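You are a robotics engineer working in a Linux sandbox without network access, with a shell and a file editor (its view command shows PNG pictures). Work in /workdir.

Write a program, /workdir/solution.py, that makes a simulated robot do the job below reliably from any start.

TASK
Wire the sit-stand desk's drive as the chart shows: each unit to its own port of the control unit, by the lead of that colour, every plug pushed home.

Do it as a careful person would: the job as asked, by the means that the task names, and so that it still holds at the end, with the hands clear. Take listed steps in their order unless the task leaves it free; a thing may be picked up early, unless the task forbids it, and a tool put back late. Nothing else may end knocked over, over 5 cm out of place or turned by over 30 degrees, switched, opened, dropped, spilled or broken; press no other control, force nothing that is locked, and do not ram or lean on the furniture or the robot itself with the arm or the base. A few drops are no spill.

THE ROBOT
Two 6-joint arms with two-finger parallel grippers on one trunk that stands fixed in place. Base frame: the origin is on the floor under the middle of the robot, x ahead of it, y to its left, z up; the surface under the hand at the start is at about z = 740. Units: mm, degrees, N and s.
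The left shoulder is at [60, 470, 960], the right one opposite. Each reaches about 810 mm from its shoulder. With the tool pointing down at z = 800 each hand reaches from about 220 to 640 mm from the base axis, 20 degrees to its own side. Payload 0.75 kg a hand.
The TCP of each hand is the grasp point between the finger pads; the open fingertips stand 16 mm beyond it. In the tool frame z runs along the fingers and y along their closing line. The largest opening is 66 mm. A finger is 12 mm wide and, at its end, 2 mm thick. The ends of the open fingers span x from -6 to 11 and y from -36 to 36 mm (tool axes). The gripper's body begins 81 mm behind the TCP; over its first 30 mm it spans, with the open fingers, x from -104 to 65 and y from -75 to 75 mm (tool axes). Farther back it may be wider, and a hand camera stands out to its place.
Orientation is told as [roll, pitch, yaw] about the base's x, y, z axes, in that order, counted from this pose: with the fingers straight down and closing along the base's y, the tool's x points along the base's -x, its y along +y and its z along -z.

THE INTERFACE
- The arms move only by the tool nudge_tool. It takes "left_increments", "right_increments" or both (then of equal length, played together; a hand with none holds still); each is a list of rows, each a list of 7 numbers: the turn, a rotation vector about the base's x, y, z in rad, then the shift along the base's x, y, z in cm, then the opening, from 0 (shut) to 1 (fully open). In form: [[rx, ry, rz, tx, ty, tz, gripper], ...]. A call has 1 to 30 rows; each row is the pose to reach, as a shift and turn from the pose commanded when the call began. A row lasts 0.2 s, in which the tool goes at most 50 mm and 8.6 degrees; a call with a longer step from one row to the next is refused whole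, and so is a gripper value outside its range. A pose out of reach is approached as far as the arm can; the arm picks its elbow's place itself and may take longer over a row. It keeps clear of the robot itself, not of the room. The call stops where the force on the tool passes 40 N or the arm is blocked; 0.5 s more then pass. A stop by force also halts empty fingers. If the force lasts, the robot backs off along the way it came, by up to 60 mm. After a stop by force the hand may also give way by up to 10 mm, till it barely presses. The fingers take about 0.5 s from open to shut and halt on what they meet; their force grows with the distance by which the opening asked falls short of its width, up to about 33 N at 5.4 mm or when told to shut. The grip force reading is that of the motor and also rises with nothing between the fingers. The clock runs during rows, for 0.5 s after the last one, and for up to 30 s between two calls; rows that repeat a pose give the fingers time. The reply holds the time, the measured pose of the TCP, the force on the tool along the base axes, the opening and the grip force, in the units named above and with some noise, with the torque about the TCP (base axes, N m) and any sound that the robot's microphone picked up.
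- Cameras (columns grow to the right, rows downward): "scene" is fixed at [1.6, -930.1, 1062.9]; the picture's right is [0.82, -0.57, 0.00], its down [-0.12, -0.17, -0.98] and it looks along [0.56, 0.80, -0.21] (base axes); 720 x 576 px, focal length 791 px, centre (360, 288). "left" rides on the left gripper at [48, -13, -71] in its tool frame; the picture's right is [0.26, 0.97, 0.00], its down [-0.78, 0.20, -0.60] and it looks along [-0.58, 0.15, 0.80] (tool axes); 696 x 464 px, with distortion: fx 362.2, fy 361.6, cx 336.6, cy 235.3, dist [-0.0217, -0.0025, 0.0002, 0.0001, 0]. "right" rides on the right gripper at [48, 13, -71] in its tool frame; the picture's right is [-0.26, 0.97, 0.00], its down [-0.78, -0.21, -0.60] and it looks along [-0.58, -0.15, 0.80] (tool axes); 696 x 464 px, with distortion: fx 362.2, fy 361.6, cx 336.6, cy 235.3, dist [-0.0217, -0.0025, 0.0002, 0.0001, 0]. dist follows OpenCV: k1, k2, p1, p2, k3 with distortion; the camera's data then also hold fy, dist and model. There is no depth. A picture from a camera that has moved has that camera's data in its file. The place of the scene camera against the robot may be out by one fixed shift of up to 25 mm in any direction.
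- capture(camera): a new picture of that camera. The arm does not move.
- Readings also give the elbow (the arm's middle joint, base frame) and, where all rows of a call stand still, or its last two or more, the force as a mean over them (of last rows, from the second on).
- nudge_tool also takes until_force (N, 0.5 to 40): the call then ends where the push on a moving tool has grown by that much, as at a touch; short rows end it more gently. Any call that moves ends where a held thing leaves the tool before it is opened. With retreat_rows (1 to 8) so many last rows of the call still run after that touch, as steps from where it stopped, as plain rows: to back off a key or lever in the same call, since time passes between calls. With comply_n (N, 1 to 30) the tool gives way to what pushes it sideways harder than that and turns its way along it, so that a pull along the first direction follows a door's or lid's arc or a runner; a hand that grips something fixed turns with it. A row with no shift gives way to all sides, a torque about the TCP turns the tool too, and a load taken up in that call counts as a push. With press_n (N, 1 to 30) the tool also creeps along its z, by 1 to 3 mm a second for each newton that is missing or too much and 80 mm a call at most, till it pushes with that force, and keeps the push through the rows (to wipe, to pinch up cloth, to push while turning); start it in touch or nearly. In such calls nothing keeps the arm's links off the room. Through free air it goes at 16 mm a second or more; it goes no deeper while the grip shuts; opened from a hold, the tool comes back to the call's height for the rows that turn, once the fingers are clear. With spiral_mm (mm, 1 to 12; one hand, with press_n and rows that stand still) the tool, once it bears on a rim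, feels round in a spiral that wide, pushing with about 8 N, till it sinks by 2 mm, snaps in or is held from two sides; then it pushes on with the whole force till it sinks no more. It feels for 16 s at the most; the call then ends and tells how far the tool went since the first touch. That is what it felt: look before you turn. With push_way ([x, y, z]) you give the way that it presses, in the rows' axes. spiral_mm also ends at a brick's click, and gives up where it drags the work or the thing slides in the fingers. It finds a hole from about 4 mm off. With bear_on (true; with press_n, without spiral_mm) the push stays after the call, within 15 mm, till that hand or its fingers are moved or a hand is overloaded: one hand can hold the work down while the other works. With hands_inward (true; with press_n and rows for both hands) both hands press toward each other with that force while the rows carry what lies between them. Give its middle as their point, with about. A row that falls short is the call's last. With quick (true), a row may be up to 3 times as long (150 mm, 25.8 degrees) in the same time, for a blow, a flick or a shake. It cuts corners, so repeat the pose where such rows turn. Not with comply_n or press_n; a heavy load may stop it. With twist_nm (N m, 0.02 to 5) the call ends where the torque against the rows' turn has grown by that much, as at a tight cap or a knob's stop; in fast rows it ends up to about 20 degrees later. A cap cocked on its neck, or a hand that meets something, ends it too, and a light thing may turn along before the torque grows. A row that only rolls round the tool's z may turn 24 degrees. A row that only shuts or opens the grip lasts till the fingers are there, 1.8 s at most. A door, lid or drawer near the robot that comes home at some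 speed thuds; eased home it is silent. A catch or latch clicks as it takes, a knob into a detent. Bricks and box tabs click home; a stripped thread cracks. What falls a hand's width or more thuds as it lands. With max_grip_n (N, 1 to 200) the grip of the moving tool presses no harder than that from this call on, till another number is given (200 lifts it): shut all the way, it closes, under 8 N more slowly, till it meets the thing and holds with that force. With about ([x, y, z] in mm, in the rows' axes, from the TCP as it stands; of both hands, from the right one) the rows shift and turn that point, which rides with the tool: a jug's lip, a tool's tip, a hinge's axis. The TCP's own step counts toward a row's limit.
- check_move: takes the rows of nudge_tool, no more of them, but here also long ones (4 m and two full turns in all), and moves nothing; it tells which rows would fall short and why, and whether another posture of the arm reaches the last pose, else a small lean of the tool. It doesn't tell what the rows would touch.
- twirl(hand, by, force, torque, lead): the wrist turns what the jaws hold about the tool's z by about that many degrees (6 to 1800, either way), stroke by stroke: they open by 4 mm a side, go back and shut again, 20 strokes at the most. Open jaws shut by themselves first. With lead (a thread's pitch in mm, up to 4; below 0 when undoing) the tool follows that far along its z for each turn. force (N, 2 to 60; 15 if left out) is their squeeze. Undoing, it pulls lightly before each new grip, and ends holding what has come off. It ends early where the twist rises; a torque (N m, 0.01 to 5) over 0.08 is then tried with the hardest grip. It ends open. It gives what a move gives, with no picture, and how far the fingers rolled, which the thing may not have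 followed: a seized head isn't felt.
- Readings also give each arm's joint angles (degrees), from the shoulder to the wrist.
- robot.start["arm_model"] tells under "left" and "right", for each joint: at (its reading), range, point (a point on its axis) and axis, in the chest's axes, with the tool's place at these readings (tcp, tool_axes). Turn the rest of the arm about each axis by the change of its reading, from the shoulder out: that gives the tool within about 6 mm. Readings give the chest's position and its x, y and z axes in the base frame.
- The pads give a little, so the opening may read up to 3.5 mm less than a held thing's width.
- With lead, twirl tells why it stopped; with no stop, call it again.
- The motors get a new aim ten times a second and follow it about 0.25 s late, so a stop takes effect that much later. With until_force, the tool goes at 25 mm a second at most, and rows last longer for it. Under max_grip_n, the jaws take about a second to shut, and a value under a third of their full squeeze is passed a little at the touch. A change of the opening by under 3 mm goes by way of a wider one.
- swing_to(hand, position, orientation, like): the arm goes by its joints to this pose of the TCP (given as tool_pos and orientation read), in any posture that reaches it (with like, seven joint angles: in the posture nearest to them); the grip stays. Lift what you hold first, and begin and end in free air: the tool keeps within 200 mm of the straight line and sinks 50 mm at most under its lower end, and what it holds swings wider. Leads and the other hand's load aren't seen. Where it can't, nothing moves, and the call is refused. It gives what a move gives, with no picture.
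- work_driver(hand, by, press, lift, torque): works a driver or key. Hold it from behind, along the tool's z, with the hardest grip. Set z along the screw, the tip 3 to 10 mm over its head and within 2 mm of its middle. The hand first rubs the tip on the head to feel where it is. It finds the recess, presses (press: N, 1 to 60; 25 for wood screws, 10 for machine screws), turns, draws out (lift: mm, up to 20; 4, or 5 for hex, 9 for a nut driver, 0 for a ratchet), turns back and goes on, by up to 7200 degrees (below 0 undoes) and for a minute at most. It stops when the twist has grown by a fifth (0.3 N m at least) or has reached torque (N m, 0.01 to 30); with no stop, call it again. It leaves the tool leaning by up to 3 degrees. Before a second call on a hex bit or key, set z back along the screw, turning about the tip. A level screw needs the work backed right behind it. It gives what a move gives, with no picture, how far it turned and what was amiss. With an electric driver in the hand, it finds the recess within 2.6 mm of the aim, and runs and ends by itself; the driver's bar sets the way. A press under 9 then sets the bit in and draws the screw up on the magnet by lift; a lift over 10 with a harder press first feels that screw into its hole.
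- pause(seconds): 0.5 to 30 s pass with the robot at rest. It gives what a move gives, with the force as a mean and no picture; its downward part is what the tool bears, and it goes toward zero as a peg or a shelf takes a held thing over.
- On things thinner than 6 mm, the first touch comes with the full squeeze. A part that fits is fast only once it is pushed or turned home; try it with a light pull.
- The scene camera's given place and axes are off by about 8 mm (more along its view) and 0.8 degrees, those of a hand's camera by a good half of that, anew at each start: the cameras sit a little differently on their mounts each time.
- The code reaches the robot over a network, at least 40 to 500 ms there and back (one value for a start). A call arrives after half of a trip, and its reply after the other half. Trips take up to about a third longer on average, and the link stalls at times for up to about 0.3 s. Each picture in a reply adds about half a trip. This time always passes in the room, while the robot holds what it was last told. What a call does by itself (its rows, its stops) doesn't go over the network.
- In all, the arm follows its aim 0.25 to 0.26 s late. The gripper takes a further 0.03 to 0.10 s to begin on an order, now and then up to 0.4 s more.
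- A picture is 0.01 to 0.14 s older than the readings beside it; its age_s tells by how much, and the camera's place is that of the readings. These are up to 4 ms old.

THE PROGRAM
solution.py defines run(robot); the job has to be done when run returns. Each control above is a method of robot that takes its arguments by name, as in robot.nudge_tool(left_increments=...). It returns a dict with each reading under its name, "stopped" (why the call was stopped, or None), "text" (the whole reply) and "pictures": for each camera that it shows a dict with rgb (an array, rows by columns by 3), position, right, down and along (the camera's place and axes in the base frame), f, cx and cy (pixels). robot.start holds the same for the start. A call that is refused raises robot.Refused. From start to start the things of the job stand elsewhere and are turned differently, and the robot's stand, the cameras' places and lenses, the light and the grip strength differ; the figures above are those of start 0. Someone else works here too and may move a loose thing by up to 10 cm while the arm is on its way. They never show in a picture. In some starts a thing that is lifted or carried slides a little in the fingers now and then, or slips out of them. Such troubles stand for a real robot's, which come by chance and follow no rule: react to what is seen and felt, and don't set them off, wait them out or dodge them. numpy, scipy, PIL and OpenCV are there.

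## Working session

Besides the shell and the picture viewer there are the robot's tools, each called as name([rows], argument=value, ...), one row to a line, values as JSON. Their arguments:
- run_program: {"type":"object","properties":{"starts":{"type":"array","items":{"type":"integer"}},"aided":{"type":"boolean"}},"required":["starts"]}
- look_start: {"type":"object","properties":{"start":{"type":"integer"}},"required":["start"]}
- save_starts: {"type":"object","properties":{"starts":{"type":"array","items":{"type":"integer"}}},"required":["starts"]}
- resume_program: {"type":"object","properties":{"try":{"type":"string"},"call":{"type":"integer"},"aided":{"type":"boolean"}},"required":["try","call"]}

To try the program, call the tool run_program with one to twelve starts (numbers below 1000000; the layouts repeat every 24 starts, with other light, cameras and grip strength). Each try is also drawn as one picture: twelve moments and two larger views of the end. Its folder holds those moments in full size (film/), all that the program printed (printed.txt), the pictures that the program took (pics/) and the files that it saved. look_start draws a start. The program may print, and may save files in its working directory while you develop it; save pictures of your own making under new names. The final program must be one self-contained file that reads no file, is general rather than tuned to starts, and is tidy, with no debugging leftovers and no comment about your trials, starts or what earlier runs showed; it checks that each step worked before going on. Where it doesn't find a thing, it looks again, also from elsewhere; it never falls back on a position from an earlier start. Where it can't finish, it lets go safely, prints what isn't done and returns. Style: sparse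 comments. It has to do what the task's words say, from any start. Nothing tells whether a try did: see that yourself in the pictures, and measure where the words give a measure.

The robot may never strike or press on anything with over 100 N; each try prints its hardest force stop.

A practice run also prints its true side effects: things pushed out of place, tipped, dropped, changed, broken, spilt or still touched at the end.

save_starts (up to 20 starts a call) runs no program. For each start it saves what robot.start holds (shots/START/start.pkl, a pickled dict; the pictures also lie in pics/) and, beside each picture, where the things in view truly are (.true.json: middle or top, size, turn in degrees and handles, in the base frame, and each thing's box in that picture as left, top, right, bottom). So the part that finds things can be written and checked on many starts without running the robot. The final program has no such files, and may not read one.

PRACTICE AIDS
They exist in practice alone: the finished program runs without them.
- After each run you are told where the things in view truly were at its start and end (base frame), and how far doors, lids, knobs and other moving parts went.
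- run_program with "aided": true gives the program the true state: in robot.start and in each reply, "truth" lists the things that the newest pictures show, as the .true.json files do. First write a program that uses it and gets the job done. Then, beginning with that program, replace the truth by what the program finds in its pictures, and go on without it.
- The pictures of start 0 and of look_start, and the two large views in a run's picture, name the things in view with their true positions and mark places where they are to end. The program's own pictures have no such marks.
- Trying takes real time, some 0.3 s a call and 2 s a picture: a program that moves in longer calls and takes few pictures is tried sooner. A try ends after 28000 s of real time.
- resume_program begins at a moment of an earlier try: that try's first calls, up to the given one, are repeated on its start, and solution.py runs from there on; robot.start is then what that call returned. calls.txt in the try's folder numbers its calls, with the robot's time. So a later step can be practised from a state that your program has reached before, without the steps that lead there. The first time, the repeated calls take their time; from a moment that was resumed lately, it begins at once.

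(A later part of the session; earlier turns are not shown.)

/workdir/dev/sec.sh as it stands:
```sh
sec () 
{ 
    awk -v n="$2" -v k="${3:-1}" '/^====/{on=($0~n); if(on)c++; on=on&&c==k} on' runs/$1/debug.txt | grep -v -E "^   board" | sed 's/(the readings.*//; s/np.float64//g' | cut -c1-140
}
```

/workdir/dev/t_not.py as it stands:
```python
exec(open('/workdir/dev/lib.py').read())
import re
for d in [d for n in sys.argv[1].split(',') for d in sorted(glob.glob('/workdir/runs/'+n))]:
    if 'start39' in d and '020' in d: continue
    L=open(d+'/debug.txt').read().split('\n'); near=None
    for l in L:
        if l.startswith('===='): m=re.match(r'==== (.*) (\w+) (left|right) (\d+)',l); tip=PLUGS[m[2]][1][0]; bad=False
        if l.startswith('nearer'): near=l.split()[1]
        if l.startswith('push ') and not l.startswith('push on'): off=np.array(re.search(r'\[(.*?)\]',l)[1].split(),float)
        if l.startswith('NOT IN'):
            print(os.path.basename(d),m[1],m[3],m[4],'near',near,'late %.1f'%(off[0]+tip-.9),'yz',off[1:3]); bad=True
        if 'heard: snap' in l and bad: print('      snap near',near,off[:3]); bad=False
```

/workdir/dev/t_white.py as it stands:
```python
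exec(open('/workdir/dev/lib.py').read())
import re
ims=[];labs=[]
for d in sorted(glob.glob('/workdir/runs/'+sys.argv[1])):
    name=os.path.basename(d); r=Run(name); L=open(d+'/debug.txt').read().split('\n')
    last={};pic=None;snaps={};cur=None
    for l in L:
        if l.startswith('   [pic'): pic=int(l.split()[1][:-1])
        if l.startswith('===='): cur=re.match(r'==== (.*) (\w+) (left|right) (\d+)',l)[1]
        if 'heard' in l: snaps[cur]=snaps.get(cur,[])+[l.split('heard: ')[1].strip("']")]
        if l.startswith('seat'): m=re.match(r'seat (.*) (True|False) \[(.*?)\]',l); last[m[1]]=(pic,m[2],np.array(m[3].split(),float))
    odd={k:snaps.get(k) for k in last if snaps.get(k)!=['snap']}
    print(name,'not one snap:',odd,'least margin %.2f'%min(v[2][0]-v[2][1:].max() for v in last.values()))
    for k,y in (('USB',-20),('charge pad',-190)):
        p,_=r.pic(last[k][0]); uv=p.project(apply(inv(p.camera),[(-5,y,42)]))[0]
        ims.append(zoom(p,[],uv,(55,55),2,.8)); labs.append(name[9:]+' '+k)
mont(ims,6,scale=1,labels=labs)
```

run_program(starts=[39,44,48,49,50,51,52,53,54,55,56,57])

```text
start 39: the program ran to its end; ended at 864 s after 681 calls; force stops 0; side effects: none; picture: runs/021_start39/film.png
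truly, at the start (base frame, mm): motor lead middle [304.0, 248.0, 743.0]; motor lead plug middle [450.0, 429.0, 748.0], turned -96.0 degrees; motor lead plug middle [412.0, 41.0, 748.0], turned -96.0 degrees; red lead middle [373.0, 216.0, 743.0]; red lead plug middle [462.0, 363.0, 746.0], turned -86.0 degrees; red lead plug middle [482.0, 84.0, 746.0], turned -86.0 degrees; yellow lead middle [391.0, 239.0, 743.0]; yellow lead plug middle [472.0, 316.0, 746.0], turned -97.0 degrees; yellow lead plug middle [453.0, 147.0, 746.0], turned -97.0 degrees; motor lead middle [338.0, -263.0, 743.0]; motor lead plug middle [458.0, -460.0, 748.0], turned -93.0 degrees; motor lead plug middle [471.0, -69.0, 748.0], turned -92.0 degrees; blue lead middle [359.0, -242.0, 743.0]; blue lead plug middle [449.0, -395.0, 746.0], turned -97.0 degrees; blue lead plug middle [468.0, -116.0, 746.0], turned -99.0 degrees; white lead middle [336.0, -181.0, 746.0]
truly, at the end (base frame, mm): motor lead middle [381.0, 212.0, 755.0]; motor lead plug middle [521.0, 375.0, 783.0], turned -90.0 degrees; motor lead plug middle [521.0, 45.0, 782.0], turned -90.0 degrees; red lead middle [409.0, 175.0, 759.0]; red lead plug middle [521.0, 265.0, 782.0], turned -90.0 degrees; red lead plug middle [521.0, 85.0, 782.0], turned -90.0 degrees; yellow lead middle [450.0, 90.0, 777.0]; yellow lead plug middle [522.0, 175.0, 783.0], turned -89.0 degrees; yellow lead plug middle [522.0, 5.0, 782.0], turned -90.0 degrees; motor lead middle [382.0, -243.0, 754.0]; motor lead plug middle [521.0, -405.0, 783.0], turned -90.0 degrees; motor lead plug middle [521.0, -75.0, 782.0], turned -90.0 degrees; blue lead middle [408.0, -204.0, 760.0]; blue lead plug middle [522.0, -295.0, 783.0], turned -90.0 degrees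; blue lead plug middle [522.0, -115.0, 782.0], turned -90.0 degrees; white lead middle [451.0, -120.0, 776.0]
All twelve plugs are home.

start 44: the program ran to its end; ended at 910 s after 704 calls; force stops 0; side effects: none; picture: runs/021_start44/film.png
truly, at the start (base frame, mm): motor lead middle [294.0, 91.0, 743.0]; motor lead plug middle [390.0, 303.0, 748.0], turned -81.0 degrees; motor lead plug middle [453.0, -82.0, 748.0], turned -83.0 degrees; red lead middle [335.0, 46.0, 743.0]; red lead plug middle [483.0, 132.0, 746.0], turned -117.0 degrees; red lead plug middle [366.0, -122.0, 746.0], turned -112.0 degrees; yellow lead middle [359.0, 120.0, 744.0]; yellow lead plug middle [422.0, 211.0, 746.0], turned -85.0 degrees; yellow lead plug middle [439.0, 40.0, 746.0], turned -87.0 degrees; motor lead middle [292.0, -371.0, 742.0]; motor lead plug middle [431.0, -558.0, 748.0], turned -87.0 degrees; motor lead plug middle [408.0, -169.0, 748.0], turned -87.0 degrees; blue lead middle [302.0, -367.0, 743.0]; blue lead plug middle [418.0, -495.0, 746.0], turned -84.0 degrees; blue lead plug middle [388.0, -217.0, 746.0], turned -84.0 degrees; white lead middle [416.0, -303.0, 743.0]
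truly, at the end (base frame, mm): motor lead middle [390.0, 111.0, 754.0]; motor lead plug middle [521.0, 275.0, 783.0], turned -90.0 degrees; motor lead plug middle [521.0, -55.0, 782.0], turned -90.0 degrees; red lead middle [407.0, 69.0, 760.0]; red lead plug middle [521.0, 165.0, 782.0], turned -90.0 degrees; red lead plug middle [520.0, -15.0, 782.0], turned -89.0 degrees; yellow lead middle [450.0, -9.0, 777.0]; yellow lead plug middle [522.0, 75.0, 782.0], turned -90.0 degrees; yellow lead plug middle [522.0, -95.0, 782.0], turned -91.0 degrees; motor lead middle [381.0, -343.0, 754.0]; motor lead plug middle [521.0, -505.0, 783.0], turned -90.0 degrees; motor lead plug middle [521.0, -175.0, 783.0], turned -90.0 degrees; blue lead middle [410.0, -298.0, 759.0]; blue lead plug middle [522.0, -395.0, 782.0], turned -90.0 degrees; blue lead plug middle [522.0, -214.0, 782.0], turned -91.0 degrees; white lead middle [450.0, -220.0, 776.0]
All twelve plugs are home.

start 48: the program ran to its end; ended at 995 s after 678 calls; force stops 0; side effects: none; picture: runs/021_start48/film.png
truly, at the start (base frame, mm): motor lead middle [350.0, 120.0, 743.0]; motor lead plug middle [467.0, 323.0, 748.0], turned -86.0 degrees; motor lead plug middle [487.0, -67.0, 748.0], turned -84.0 degrees; red lead middle [305.0, 84.0, 745.0]; red lead plug middle [407.0, 225.0, 747.0], turned -88.0 degrees; red lead plug middle [400.0, -41.0, 747.0], turned -80.0 degrees; yellow lead middle [404.0, 32.0, 743.0]; yellow lead plug middle [428.0, 140.0, 746.0], turned -63.0 degrees; yellow lead plug middle [507.0, -11.0, 746.0], turned -62.0 degrees; motor lead middle [455.0, -345.0, 742.0]; motor lead plug middle [499.0, -551.0, 748.0], turned -89.0 degrees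; motor lead plug middle [497.0, -161.0, 748.0], turned -90.0 degrees; blue lead middle [306.0, -327.0, 743.0]; blue lead plug middle [435.0, -442.0, 746.0], turned -78.0 degrees; blue lead plug middle [376.0, -169.0, 746.0], turned -78.0 degrees; white lead middle [368.0, -419.0, 744.0]
truly, at the end (base frame, mm): motor lead middle [388.0, 86.0, 754.0]; motor lead plug middle [521.0, 225.0, 783.0], turned -90.0 degrees; motor lead plug middle [521.0, -105.0, 782.0], turned -91.0 degrees; red lead middle [408.0, 20.0, 761.0]; red lead plug middle [521.0, 115.0, 782.0], turned -90.0 degrees; red lead plug middle [520.0, -66.0, 782.0], turned -88.0 degrees; yellow lead middle [451.0, -60.0, 776.0]; yellow lead plug middle [522.0, 25.0, 782.0], turned -90.0 degrees; yellow lead plug middle [522.0, -145.0, 782.0], turned -90.0 degrees; motor lead middle [460.0, -367.0, 755.0]; motor lead plug middle [521.0, -555.0, 783.0], turned -89.0 degrees; motor lead plug middle [521.0, -225.0, 783.0], turned -91.0 degrees; blue lead middle [409.0, -352.0, 759.0]; blue lead plug middle [522.0, -445.0, 782.0], turned -90.0 degrees; blue lead plug middle [522.0, -264.0, 782.0], turned -91.0 degrees; white lead middle [450.0, -272.0, 776.0]
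All twelve plugs are home.

start 49: the program ran to its end; ended at 891 s after 683 calls; force stops 0; side effects: none; picture: runs/021_start49/film.png
truly, at the start (base frame, mm): motor lead middle [246.0, 188.0, 743.0]; motor lead plug middle [341.0, 400.0, 748.0], turned -81.0 degrees; motor lead plug middle [403.0, 15.0, 748.0], turned -81.0 degrees; red lead middle [239.0, 69.0, 744.0]; red lead plug middle [339.0, 209.0, 747.0], turned -91.0 degrees; red lead plug middle [339.0, -71.0, 746.0], turned -90.0 degrees; yellow lead middle [276.0, 203.0, 743.0]; yellow lead plug middle [366.0, 278.0, 746.0], turned -95.0 degrees; yellow lead plug middle [328.0, 102.0, 746.0], turned -104.0 degrees; motor lead middle [235.0, -330.0, 743.0]; motor lead plug middle [376.0, -519.0, 748.0], turned -87.0 degrees; motor lead plug middle [349.0, -130.0, 748.0], turned -86.0 degrees; blue lead middle [224.0, -298.0, 745.0]; blue lead plug middle [312.0, -447.0, 746.0], turned -96.0 degrees; blue lead plug middle [337.0, -168.0, 746.0], turned -95.0 degrees; white lead middle [280.0, -293.0, 743.0]
truly, at the end (base frame, mm): motor lead middle [281.0, 162.0, 753.0]; motor lead plug middle [421.0, 325.0, 782.0], turned -90.0 degrees; motor lead plug middle [421.0, -5.0, 782.0], turned -90.0 degrees; red lead middle [309.0, 123.0, 759.0]; red lead plug middle [421.0, 215.0, 782.0], turned -90.0 degrees; red lead plug middle [421.0, 35.0, 782.0], turned -89.0 degrees; yellow lead middle [351.0, 40.0, 776.0]; yellow lead plug middle [422.0, 125.0, 783.0], turned -90.0 degrees; yellow lead plug middle [422.0, -45.0, 782.0], turned -90.0 degrees; motor lead middle [285.0, -299.0, 754.0]; motor lead plug middle [421.0, -455.0, 783.0], turned -90.0 degrees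; motor lead plug middle [421.0, -125.0, 782.0], turned -89.0 degrees; blue lead middle [309.0, -253.0, 760.0]; blue lead plug middle [422.0, -345.0, 783.0], turned -90.0 degrees; blue lead plug middle [422.0, -165.0, 782.0], turned -91.0 degrees; white lead middle [350.0, -170.0, 776.0]
All twelve plugs are home.

start 50: the program ran to its end; ended at 1278 s after 811 calls; force stops 0; side effects: none; picture: runs/021_start50/film.png
truly, at the start (base frame, mm): motor lead middle [293.0, 188.0, 742.0]; motor lead plug middle [390.0, 400.0, 748.0], turned -81.0 degrees; motor lead plug middle [449.0, 14.0, 748.0], turned -81.0 degrees; red lead middle [354.0, 227.0, 743.0]; red lead plug middle [453.0, 368.0, 746.0], turned -87.0 degrees; red lead plug middle [457.0, 89.0, 746.0], turned -92.0 degrees; yellow lead middle [365.0, 214.0, 743.0]; yellow lead plug middle [422.0, 302.0, 746.0], turned -86.0 degrees; yellow lead plug middle [452.0, 145.0, 746.0], turned -80.0 degrees; motor lead middle [301.0, -196.0, 742.0]; motor lead plug middle [370.0, -421.0, 748.0], turned -106.0 degrees; motor lead plug middle [480.0, -47.0, 748.0], turned -106.0 degrees; blue lead middle [305.0, -220.0, 743.0]; blue lead plug middle [391.0, -370.0, 746.0], turned -96.0 degrees; blue lead plug middle [421.0, -92.0, 746.0], turned -97.0 degrees; white lead middle [358.0, -298.0, 743.0]
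truly, at the end (base frame, mm): motor lead middle [382.0, 209.0, 753.0]; motor lead plug middle [521.0, 375.0, 782.0], turned -90.0 degrees; motor lead plug middle [521.0, 45.0, 782.0], turned -90.0 degrees; red lead middle [409.0, 171.0, 759.0]; red lead plug middle [520.0, 265.0, 782.0], turned -90.0 degrees; red lead plug middle [520.0, 84.0, 782.0], turned -85.0 degrees; yellow lead middle [451.0, 90.0, 775.0]; yellow lead plug middle [522.0, 175.0, 782.0], turned -90.0 degrees; yellow lead plug middle [522.0, 5.0, 782.0], turned -90.0 degrees; motor lead middle [382.0, -235.0, 754.0]; motor lead plug middle [521.0, -405.0, 783.0], turned -90.0 degrees; motor lead plug middle [522.0, -75.0, 782.0], turned -90.0 degrees; blue lead middle [409.0, -202.0, 759.0]; blue lead plug middle [523.0, -295.0, 782.0], turned -90.0 degrees; blue lead plug middle [522.0, -115.0, 782.0], turned -90.0 degrees; white lead middle [451.0, -107.0, 775.0]
M1: it isn't properly in the socket
M1: the fingers missed it
SHORT right column 0.79
All twelve plugs are home.

start 51: the program ran to its end; ended at 906 s after 650 calls; force stops 0; side effects: none; picture: runs/021_start51/film.png
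truly, at the start (base frame, mm): motor lead middle [318.0, 68.0, 743.0]; motor lead plug middle [485.0, 233.0, 748.0], turned -102.0 degrees; motor lead plug middle [402.0, -148.0, 748.0], turned -105.0 degrees; red lead middle [321.0, 59.0, 745.0]; red lead plug middle [405.0, 197.0, 747.0], turned -93.0 degrees; red lead plug middle [433.0, -81.0, 746.0], turned -89.0 degrees; yellow lead middle [353.0, 18.0, 743.0]; yellow lead plug middle [391.0, 123.0, 746.0], turned -70.0 degrees; yellow lead plug middle [449.0, -37.0, 746.0], turned -70.0 degrees; motor lead middle [282.0, -380.0, 739.0]; motor lead plug middle [368.0, -597.0, 748.0], turned -102.0 degrees; motor lead plug middle [447.0, -215.0, 748.0], turned -102.0 degrees; blue lead middle [329.0, -371.0, 743.0]; blue lead plug middle [391.0, -532.0, 746.0], turned -105.0 degrees; blue lead plug middle [463.0, -261.0, 746.0], turned -105.0 degrees; white lead middle [372.0, -388.0, 743.0]
truly, at the end (base frame, mm): motor lead middle [381.0, 62.0, 754.0]; motor lead plug middle [521.0, 225.0, 783.0], turned -90.0 degrees; motor lead plug middle [521.0, -105.0, 782.0], turned -90.0 degrees; red lead middle [409.0, 20.0, 759.0]; red lead plug middle [521.0, 115.0, 782.0], turned -90.0 degrees; red lead plug middle [520.0, -66.0, 782.0], turned -88.0 degrees; yellow lead middle [451.0, -60.0, 776.0]; yellow lead plug middle [523.0, 25.0, 782.0], turned -90.0 degrees; yellow lead plug middle [522.0, -145.0, 782.0], turned -90.0 degrees; motor lead middle [381.0, -386.0, 753.0]; motor lead plug middle [521.0, -555.0, 782.0], turned -90.0 degrees; motor lead plug middle [521.0, -225.0, 782.0], turned -90.0 degrees; blue lead middle [409.0, -353.0, 759.0]; blue lead plug middle [522.0, -445.0, 782.0], turned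 -90.0 degrees; blue lead plug middle [522.0, -265.0, 782.0], turned -90.0 degrees; white lead middle [451.0, -270.0, 775.0]
All twelve plugs are home.

start 52: the program ran to its end; ended at 862 s after 694 calls; force stops 0; side effects: none; picture: runs/021_start52/film.png
truly, at the start (base frame, mm): motor lead middle [235.0, 246.0, 739.0]; motor lead plug middle [383.0, 425.0, 748.0], turned -96.0 degrees; motor lead plug middle [341.0, 38.0, 748.0], turned -96.0 degrees; red lead middle [278.0, 220.0, 743.0]; red lead plug middle [381.0, 357.0, 746.0], turned -91.0 degrees; red lead plug middle [374.0, 77.0, 746.0], turned -91.0 degrees; yellow lead middle [363.0, 204.0, 743.0]; yellow lead plug middle [430.0, 294.0, 746.0], turned -86.0 degrees; yellow lead plug middle [441.0, 124.0, 746.0], turned -86.0 degrees; motor lead middle [301.0, -226.0, 743.0]; motor lead plug middle [404.0, -437.0, 748.0], turned -98.0 degrees; motor lead plug middle [456.0, -50.0, 748.0], turned -98.0 degrees; blue lead middle [302.0, -248.0, 743.0]; blue lead plug middle [393.0, -394.0, 746.0], turned -94.0 degrees; blue lead plug middle [412.0, -115.0, 746.0], turned -95.0 degrees; white lead middle [337.0, -246.0, 743.0]
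truly, at the end (base frame, mm): motor lead middle [331.0, 212.0, 755.0]; motor lead plug middle [471.0, 375.0, 783.0], turned -90.0 degrees; motor lead plug middle [471.0, 45.0, 783.0], turned -90.0 degrees; red lead middle [360.0, 169.0, 759.0]; red lead plug middle [470.0, 265.0, 782.0], turned -90.0 degrees; red lead plug middle [471.0, 85.0, 782.0], turned -89.0 degrees; yellow lead middle [401.0, 90.0, 776.0]; yellow lead plug middle [472.0, 175.0, 782.0], turned -90.0 degrees; yellow lead plug middle [472.0, 5.0, 782.0], turned -90.0 degrees; motor lead middle [331.0, -237.0, 754.0]; motor lead plug middle [471.0, -405.0, 783.0], turned -90.0 degrees; motor lead plug middle [471.0, -75.0, 782.0], turned -90.0 degrees; blue lead middle [358.0, -201.0, 759.0]; blue lead plug middle [472.0, -295.0, 782.0], turned -91.0 degrees; blue lead plug middle [472.0, -115.0, 782.0], turned -91.0 degrees; white lead middle [400.0, -120.0, 774.0]
SHORT right column 1.16
All twelve plugs are home.

start 53: the program ran to its end; ended at 1015 s after 755 calls; force stops 0; side effects: none; picture: runs/021_start53/film.png
truly, at the start (base frame, mm): motor lead middle [278.0, 194.0, 743.0]; motor lead plug middle [432.0, 373.0, 748.0], turned -96.0 degrees; motor lead plug middle [373.0, -12.0, 748.0], turned -95.0 degrees; red lead middle [230.0, 173.0, 740.0]; red lead plug middle [329.0, 309.0, 747.0], turned -90.0 degrees; red lead plug middle [332.0, 51.0, 747.0], turned -79.0 degrees; yellow lead middle [379.0, 114.0, 743.0]; yellow lead plug middle [455.0, 195.0, 746.0], turned -93.0 degrees; yellow lead plug middle [446.0, 25.0, 746.0], turned -93.0 degrees; motor lead middle [266.0, -291.0, 743.0]; motor lead plug middle [410.0, -479.0, 748.0],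 turned -86.0 degrees; motor lead plug middle [383.0, -90.0, 748.0], turned -87.0 degrees; blue lead middle [270.0, -238.0, 744.0]; blue lead plug middle [428.0, -310.0, 746.0], turned -60.0 degrees; blue lead plug middle [290.0, -66.0, 746.0], turned -61.0 degrees; white lead middle [285.0, -294.0, 745.0]
truly, at the end (base frame, mm): motor lead middle [334.0, 169.0, 753.0]; motor lead plug middle [472.0, 325.0, 782.0], turned -90.0 degrees; motor lead plug middle [471.0, -5.0, 782.0], turned -91.0 degrees; red lead middle [360.0, 120.0, 759.0]; red lead plug middle [471.0, 215.0, 782.0], turned -90.0 degrees; red lead plug middle [471.0, 35.0, 782.0], turned -89.0 degrees; yellow lead middle [401.0, 40.0, 776.0]; yellow lead plug middle [472.0, 125.0, 783.0], turned -90.0 degrees; yellow lead plug middle [472.0, -45.0, 782.0], turned -89.0 degrees; motor lead middle [331.0, -287.0, 754.0]; motor lead plug middle [471.0, -455.0, 783.0], turned -90.0 degrees; motor lead plug middle [471.0, -125.0, 782.0], turned -90.0 degrees; blue lead middle [359.0, -253.0, 759.0]; blue lead plug middle [472.0, -345.0, 782.0], turned -90.0 degrees; blue lead plug middle [472.0, -165.0, 782.0], turned -90.0 degrees; white lead middle [400.0, -160.0, 773.0]
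SHORT KEYS 0.83
All twelve plugs are home.

start 54: the program ran to its end; ended at 814 s after 621 calls; force stops 0; side effects: none; picture: runs/021_start54/film.png
truly, at the start (base frame, mm): motor lead middle [285.0, 203.0, 743.0]; motor lead plug middle [402.0, 406.0, 748.0], turned -86.0 degrees; motor lead plug middle [428.0, 17.0, 748.0], turned -86.0 degrees; red lead middle [288.0, 203.0, 743.0]; red lead plug middle [373.0, 352.0, 746.0], turned -85.0 degrees; red lead plug middle [402.0, 74.0, 746.0], turned -84.0 degrees; yellow lead middle [313.0, 267.0, 743.0]; yellow lead plug middle [419.0, 299.0, 746.0], turned -123.0 degrees; yellow lead plug middle [326.0, 157.0, 746.0], turned -123.0 degrees; motor lead middle [265.0, -222.0, 742.0]; motor lead plug middle [334.0, -445.0, 748.0], turned -106.0 degrees; motor lead plug middle [442.0, -70.0, 748.0], turned -106.0 degrees; blue lead middle [316.0, -267.0, 744.0]; blue lead plug middle [411.0, -408.0, 746.0], turned -93.0 degrees; blue lead plug middle [426.0, -130.0, 746.0], turned -91.0 degrees; white lead middle [301.0, -262.0, 743.0]
truly, at the end (base frame, mm): motor lead middle [331.0, 207.0, 754.0]; motor lead plug middle [470.0, 375.0, 783.0], turned -90.0 degrees; motor lead plug middle [471.0, 45.0, 782.0], turned -89.0 degrees; red lead middle [361.0, 168.0, 760.0]; red lead plug middle [470.0, 265.0, 782.0], turned -90.0 degrees; red lead plug middle [470.0, 84.0, 782.0], turned -87.0 degrees; yellow lead middle [401.0, 89.0, 777.0]; yellow lead plug middle [472.0, 175.0, 782.0], turned -90.0 degrees; yellow lead plug middle [472.0, 5.0, 782.0], turned -88.0 degrees; motor lead middle [331.0, -237.0, 753.0]; motor lead plug middle [471.0, -405.0, 783.0], turned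 -90.0 degrees; motor lead plug middle [471.0, -75.0, 782.0], turned -90.0 degrees; blue lead middle [358.0, -204.0, 761.0]; blue lead plug middle [472.0, -295.0, 783.0], turned -90.0 degrees; blue lead plug middle [472.0, -115.0, 782.0], turned -90.0 degrees; white lead middle [401.0, -119.0, 773.0]
All twelve plugs are home.

start 55: the program ran to its end; ended at 830 s after 663 calls; force stops 0; side effects: none; picture: runs/021_start55/film.png
truly, at the start (base frame, mm): motor lead middle [261.0, 149.0, 743.0]; motor lead plug middle [388.0, 344.0, 748.0], turned -90.0 degrees; motor lead plug middle [390.0, -46.0, 748.0], turned -90.0 degrees; red lead middle [344.0, 159.0, 744.0]; red lead plug middle [429.0, 304.0, 746.0], turned -87.0 degrees; red lead plug middle [457.0, 31.0, 746.0], turned -83.0 degrees; yellow lead middle [328.0, 158.0, 744.0]; yellow lead plug middle [406.0, 240.0, 747.0], turned -91.0 degrees; yellow lead plug middle [394.0, 72.0, 746.0], turned -90.0 degrees; motor lead middle [238.0, -331.0, 741.0]; motor lead plug middle [395.0, -505.0, 748.0], turned -81.0 degrees; motor lead plug middle [334.0, -119.0, 748.0], turned -81.0 degrees; blue lead middle [276.0, -236.0, 744.0]; blue lead plug middle [431.0, -306.0, 746.0], turned -60.0 degrees; blue lead plug middle [301.0, -68.0, 746.0], turned -63.0 degrees; white lead middle [353.0, -283.0, 743.0]
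truly, at the end (base frame, mm): motor lead middle [331.0, 159.0, 754.0]; motor lead plug middle [471.0, 325.0, 783.0], turned -90.0 degrees; motor lead plug middle [471.0, -5.0, 782.0], turned -90.0 degrees; red lead middle [387.0, 105.0, 769.0]; red lead plug middle [471.0, 215.0, 782.0], turned -90.0 degrees; red lead plug middle [470.0, 34.0, 782.0], turned -87.0 degrees; yellow lead middle [401.0, 41.0, 774.0]; yellow lead plug middle [472.0, 125.0, 782.0], turned -90.0 degrees; yellow lead plug middle [472.0, -45.0, 782.0], turned -91.0 degrees; motor lead middle [331.0, -292.0, 754.0]; motor lead plug middle [472.0, -455.0, 782.0], turned -90.0 degrees; motor lead plug middle [471.0, -125.0, 783.0], turned -90.0 degrees; blue lead middle [359.0, -252.0, 760.0]; blue lead plug middle [472.0, -345.0, 783.0], turned -90.0 degrees; blue lead plug middle [473.0, -165.0, 782.0], turned -90.0 degrees; white lead middle [400.0, -170.0, 776.0]
All twelve plugs are home.

start 56: the program ran to its end; ended at 1042 s after 660 calls; force stops 0; side effects: none; picture: runs/021_start56/film.png
truly, at the start (base frame, mm): motor lead middle [269.0, 85.0, 724.0]; motor lead plug middle [415.0, 264.0, 748.0], turned -92.0 degrees; motor lead plug middle [373.0, -122.0, 749.0], turned -98.0 degrees; red lead middle [371.0, 104.0, 743.0]; red lead plug middle [502.0, 216.0, 746.0], turned -104.0 degrees; red lead plug middle [434.0, -56.0, 746.0], turned -104.0 degrees; yellow lead middle [401.0, 79.0, 743.0]; yellow lead plug middle [475.0, 162.0, 746.0], turned -92.0 degrees; yellow lead plug middle [469.0, -8.0, 746.0], turned -92.0 degrees; motor lead middle [241.0, -385.0, 708.0]; motor lead plug middle [382.0, -562.0, 750.0], turned -87.0 degrees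; motor lead plug middle [334.0, -179.0, 750.0], turned -82.0 degrees; blue lead middle [331.0, -416.0, 743.0]; blue lead plug middle [451.0, -540.0, 746.0], turned -82.0 degrees; blue lead plug middle [412.0, -263.0, 746.0], turned -82.0 degrees; white lead middle [408.0, -357.0, 743.0]
truly, at the end (base frame, mm): motor lead middle [381.0, 61.0, 754.0]; motor lead plug middle [521.0, 225.0, 783.0], turned -90.0 degrees; motor lead plug middle [521.0, -105.0, 782.0], turned -90.0 degrees; red lead middle [409.0, 21.0, 759.0]; red lead plug middle [521.0, 115.0, 782.0], turned -90.0 degrees; red lead plug middle [521.0, -65.0, 782.0], turned -89.0 degrees; yellow lead middle [451.0, -60.0, 775.0]; yellow lead plug middle [523.0, 25.0, 782.0], turned -90.0 degrees; yellow lead plug middle [522.0, -145.0, 782.0], turned -90.0 degrees; motor lead middle [381.0, -386.0, 753.0]; motor lead plug middle [521.0, -555.0, 782.0], turned -90.0 degrees; motor lead plug middle [521.0, -225.0, 782.0], turned -91.0 degrees; blue lead middle [412.0, -344.0, 759.0]; blue lead plug middle [522.0, -445.0, 782.0], turned -90.0 degrees; blue lead plug middle [522.0, -264.0, 782.0], turned -94.0 degrees; white lead middle [450.0, -270.0, 776.0]
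All twelve plugs are home.

start 57: the program ran to its end; ended at 937 s after 668 calls; force stops 0; side effects: none; picture: runs/021_start57/film.png
truly, at the start (base frame, mm): motor lead middle [258.0, 166.0, 743.0]; motor lead plug middle [375.0, 367.0, 748.0], turned -87.0 degrees; motor lead plug middle [396.0, -23.0, 748.0], turned -87.0 degrees; red lead middle [343.0, 170.0, 743.0]; red lead plug middle [443.0, 310.0, 746.0], turned -90.0 degrees; red lead plug middle [442.0, 30.0, 746.0], turned -90.0 degrees; yellow lead middle [359.0, 160.0, 743.0]; yellow lead plug middle [434.0, 242.0, 746.0], turned -92.0 degrees; yellow lead plug middle [427.0, 72.0, 746.0], turned -92.0 degrees; motor lead middle [356.0, -357.0, 743.0]; motor lead plug middle [512.0, -537.0, 748.0], turned -81.0 degrees; motor lead plug middle [447.0, -152.0, 748.0], turned -83.0 degrees; blue lead middle [322.0, -197.0, 745.0]; blue lead plug middle [431.0, -339.0, 747.0], turned -94.0 degrees; blue lead plug middle [422.0, -65.0, 746.0], turned -93.0 degrees; white lead middle [355.0, -309.0, 744.0]
truly, at the end (base frame, mm): motor lead middle [331.0, 160.0, 753.0]; motor lead plug middle [471.0, 325.0, 782.0], turned -90.0 degrees; motor lead plug middle [471.0, -5.0, 783.0], turned -90.0 degrees; red lead middle [359.0, 122.0, 759.0]; red lead plug middle [471.0, 215.0, 782.0], turned -90.0 degrees; red lead plug middle [471.0, 35.0, 782.0], turned -89.0 degrees; yellow lead middle [401.0, 40.0, 776.0]; yellow lead plug middle [472.0, 125.0, 782.0], turned -90.0 degrees; yellow lead plug middle [473.0, -45.0, 782.0], turned -90.0 degrees; motor lead middle [332.0, -285.0, 754.0]; motor lead plug middle [471.0, -455.0, 783.0], turned -90.0 degrees;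 motor lead plug middle [471.0, -125.0, 782.0], turned -90.0 degrees; blue lead middle [360.0, -254.0, 758.0]; blue lead plug middle [472.0, -345.0, 782.0], turned -89.0 degrees; blue lead plug middle [473.0, -165.0, 782.0], turned -90.0 degrees; white lead middle [401.0, -170.0, 774.0]
All twelve plugs are home.
```

```bash
cd /workdir && python3 dev/t_white.py '021_*' && . dev/sec.sh && sec 021_start50 DC 1 | tail -22 && grep "^seat DC" runs/021_start50/debug.txt | cut -c1-150; grep "^seat KEYS" runs/021_start56/debug.txt | cut -c1-150; python3 dev/t_not.py '021_*'; cat dev/pics.py
```

```text
021_start39 not one snap: {} least margin 0.07
021_start44 not one snap: {} least margin 0.07
021_start48 not one snap: {} least margin 0.05
021_start49 not one snap: {} least margin 0.06
021_start50 not one snap: {} least margin 0.03
021_start51 not one snap: {} least margin 0.06
021_start52 not one snap: {} least margin 0.13
021_start53 not one snap: {} least margin 0.06
021_start54 not one snap: {} least margin 0.05
021_start55 not one snap: {} least margin 0.06
021_start56 not one snap: {} least margin 0.08
021_start57 not one snap: {} least margin 0.07
-2 [-11.8    0.2   -0.74   0.03   0.18   0.1 ] [-10.5   8.7   2.2]
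push 0.0 [-9.6   0.28 -0.53 -0.05  0.09 -0.02] [-13.5  12.3   2.7]
push 0.0 [-7.75  0.39 -0.27  0.05  0.19  0.13] [-16.1  14.2   4. ]
push 0.0 [-6.98  0.25 -0.21  0.05  0.29  0.24] [-17.2  15.5   4.8]
push 3.5 [-6.5   0.37 -0.55  0.18  0.41 -0.33] [-18.4  11.8   2.1]
push 7.0 [-4.82  0.19 -0.34 -0.03  0.29 -0.18] [-21.7  14.4   0.1]
push 7.0 [-4.23  0.01 -0.44 -0.04  0.29 -0.18] [-22.6  14.    0.5]
push 10.5 [-3.34 -0.13 -0.25 -0.03  0.29  0.03] [-16.3   3.2   0.1]
   [pic 11] call 52 left
seat DC False [0.99 1.13 1.18 1.1 ] 0.81 80 [-4.45  0.04  0.37 -0.15  0.83 -0.2 ]
behind [-6.02  0.34  0.75 -0.05 -0.07  0.08] [-8.4  9.8  3.9] 9.9
push 0.0 [-3.34  0.6   0.12 -0.13 -0.07  0.14] [-9.3 10.4  1.6]
push 0.0 [-3.28 -0.39 -1.23 -0.03  0.15  0.1 ] [-11.7  12.7   3.1]
push 3.5 [-3.1  -0.46 -1.2  -0.04  0.24  0.1 ] [-7.4  3.   0.9]
push 7.0 [-2.83 -0.72 -0.97 -0.04  0.33  0.1 ] [-18.6   8.7  -0.3]
   !! 61 101.1 ['heard: snap']
push 10.5 [ 1.03  1.25 -0.4  -0.29  0.05  0.18] [-16.6   2.4  -0.2]
push on [ 1.26 -0.62  0.28 -0.11  0.23  0.18] [-27.   17.3   0.6]
   [pic 12] call 68 left
seat DC True [1.15 0.88 0.69 0.72] 0.84 82 [0.27 0.03 0.04 0.76 0.38 0.13]
   [pic 13] call 71 right
found 0.3 [-100.    -79.09    4.84] [-1.94 -0.94 -7.26]
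seat DC False [0.99 1.13 1.18 1.1 ] 0.81 80 [-4.45  0.04  0.37 -0.15  0.83 -0.2 ]
seat DC True [1.15 0.88 0.69 0.72] 0.84 82 [0.27 0.03 0.04 0.76 0.38 0.13]
seat DC True [1.09 1.03 0.71 0.85] 0.69 79 [-0.24 -0.41 -0.4   1.74 -1.42  3.87]
seat DC True [1.09 1.01 0.67 0.62] 0.69 79 [-0.21 -0.36 -0.39  1.88 -1.4   4.02]
seat KEYS True [1.16 0.88 0.69 0.7 ] 0.86 81 [ 0.25  0.09  0.06 -0.18  0.71  0.37]
seat KEYS True [1.18 1.1  0.71 0.9 ] 0.83 79 [-0.19  0.15 -0.17  0.08 -0.74 -3.16]
021_start39 M1 left 25 near 0.2 late 1.1 yz [-2.01 -1.85]
      snap near 0.2 [-2.53 -0.64  0.1 ]
021_start39 USB right 30 near -1.0 late 1.5 yz [ 2.12 -1.33]
      snap near -1.2 [-5.32  0.13  0.11]
021_start44 SENSE right 35 near 1.1 late 0.6 yz [ 1.57 -0.04]
      snap near 0.7 [-3.44  0.92  1.06]
021_start50 KEYS right 15 near 1.3 late -1.6 yz [ 0.91 -0.35]
      snap near 1.3 [-3.2   0.52 -0.84]
021_start50 SENSE left 45 near 1.1 late -1.1 yz [-2.21 -0.76]
      snap near 1.3 [-0.8  -0.59 -1.44]
021_start56 SENSE right 25 near 2.1 late -1.6 yz [ 1.22 -0.03]
      snap near 2.1 [-4.13  0.96 -0.82]
exec(open('/workdir/dev/lib.py').read())
# pics.py cols scale run:n,n ... [crop=x0,y0,x1,y1]
args=[a for a in sys.argv[3:] if not a.startswith('crop=')]; crop=[list(map(int,a[5:].split(','))) for a in sys.argv if a.startswith('crop=')]
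ims=[];labs=[]
for spec in args:
    name,ns=spec.split(':'); r=Run(name)
    for n in map(int,ns.split(',')):
        im=canvas(r.pic(n)[0],.65)
        if crop: x0,y0,x1,y1=crop[0]; im=im[y0:y1,x0:x1]
        ims.append(im); labs.append(f'{name} {n}')
mont(ims,int(sys.argv[1]),scale=float(sys.argv[2]),labels=labs)
```

```bash
cd /workdir && grep -B3 "^seat DC" runs/021_start50/debug.txt | grep pic | tail -2; grep -B5 "^seat KEYS" runs/021_start56/debug.txt | grep pic | tail -1; ls runs/021_start50 runs/021_start50/film
```

```text
   [pic 101] call 748 left
   [pic 116] call 803 left
   [pic 92] call 655 right
runs/021_start50:
calls.txt
debug.txt
film
film.png
log.pkl
pics
printed.txt
solution.py

runs/021_start50/film:
00_0s.png
01_41s.png
02_88s.png
03_130s.png
04_205s.png
05_286s.png
06_445s.png
07_614s.png
08_757s.png
09_885s.png
10_1095s.png
11_1278s.png
```

View /workdir/runs/021_start50/film.png

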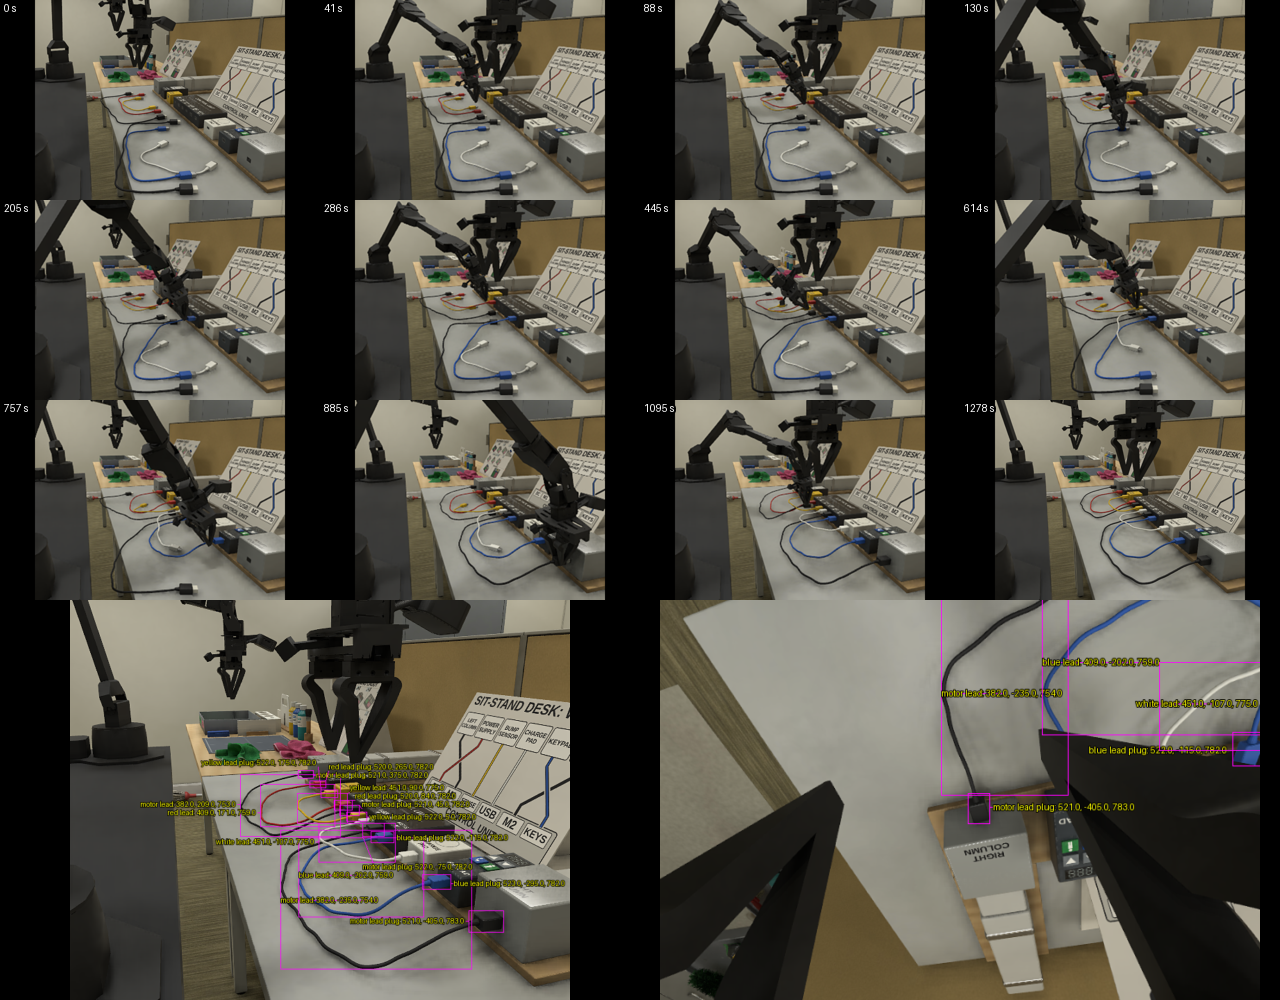

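```bash
cd /workdir && python3 dev/pics.py 2 1 021_start50:12,101,116 021_start56:92; . dev/sec.sh; sec 021_start50 M1 1 | tail -25
```

```text
==== M1 black left 25 True False [-16.48   0.    11.36]
   [pic 22] call 152 left
follow 0.73 [ 0.58  0.4   0.42  1.11 -0.52  0.18]
gap 19.0 offset [-0.45  0.35  0.39  0.16  0.01  0.24]
   [pic 23] call 162 left
check 0.59 [-1.25  0.81  0.54 -0.16 -0.99  0.53] 0.6 [-1.84  0.66  0.91 -0.18 -0.7   0.74]
nearer 1.4
   [pic 24] call 167 left
check 0.56 [-0.03 -0.07 -0.2   0.03  0.42  0.19] 0.69 [-1.79  0.58  1.4  -0.07 -5.48  0.14]
nearer -1.1
-8 [-18.49   0.75   0.86  -0.31   0.27   0.12] [ 14.1 -16.1  -5.7]
-5 [-17.68  -0.44  -0.88   0.08   0.09  -0.41] [-12.2  13.4   2.2]
-2 [-12.67   1.73  -0.9    0.16   0.09   0.14] [-12.2  13.7   2. ]
push 0.0 [-9.39  0.59 -0.12  0.09  0.08  0.13] [-12.2  12.9   2.5]
push 0.0 [-6.74 -0.15  0.02  0.1   0.16  0.05] [-12.8  13.7   2.2]
push 0.0 [-6.66 -0.53 -0.23  0.11  0.27  0.06] [-14.4  14.4   3.2]
push 3.5 [-6.16 -0.9  -1.2  -0.07  0.17  0.07] [-0.8 -3.8  1.3]
push 7.0 [-5.81 -1.31 -2.04 -0.27  0.25  0.08] [-6.6 -3.8 -0.5]
push 10.5 [-5.53 -1.19 -2.09 -0.28  0.35  0.08] [-16.7  -0.2  -2.6]
   [pic 25] call 182 left
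seat M1 False [0.31 0.39 0.42 0.25] 0.25 79 [-4.39  0.56  0.35 -0.37  0.47 -1.73]
M1: it isn't properly in the socket
```

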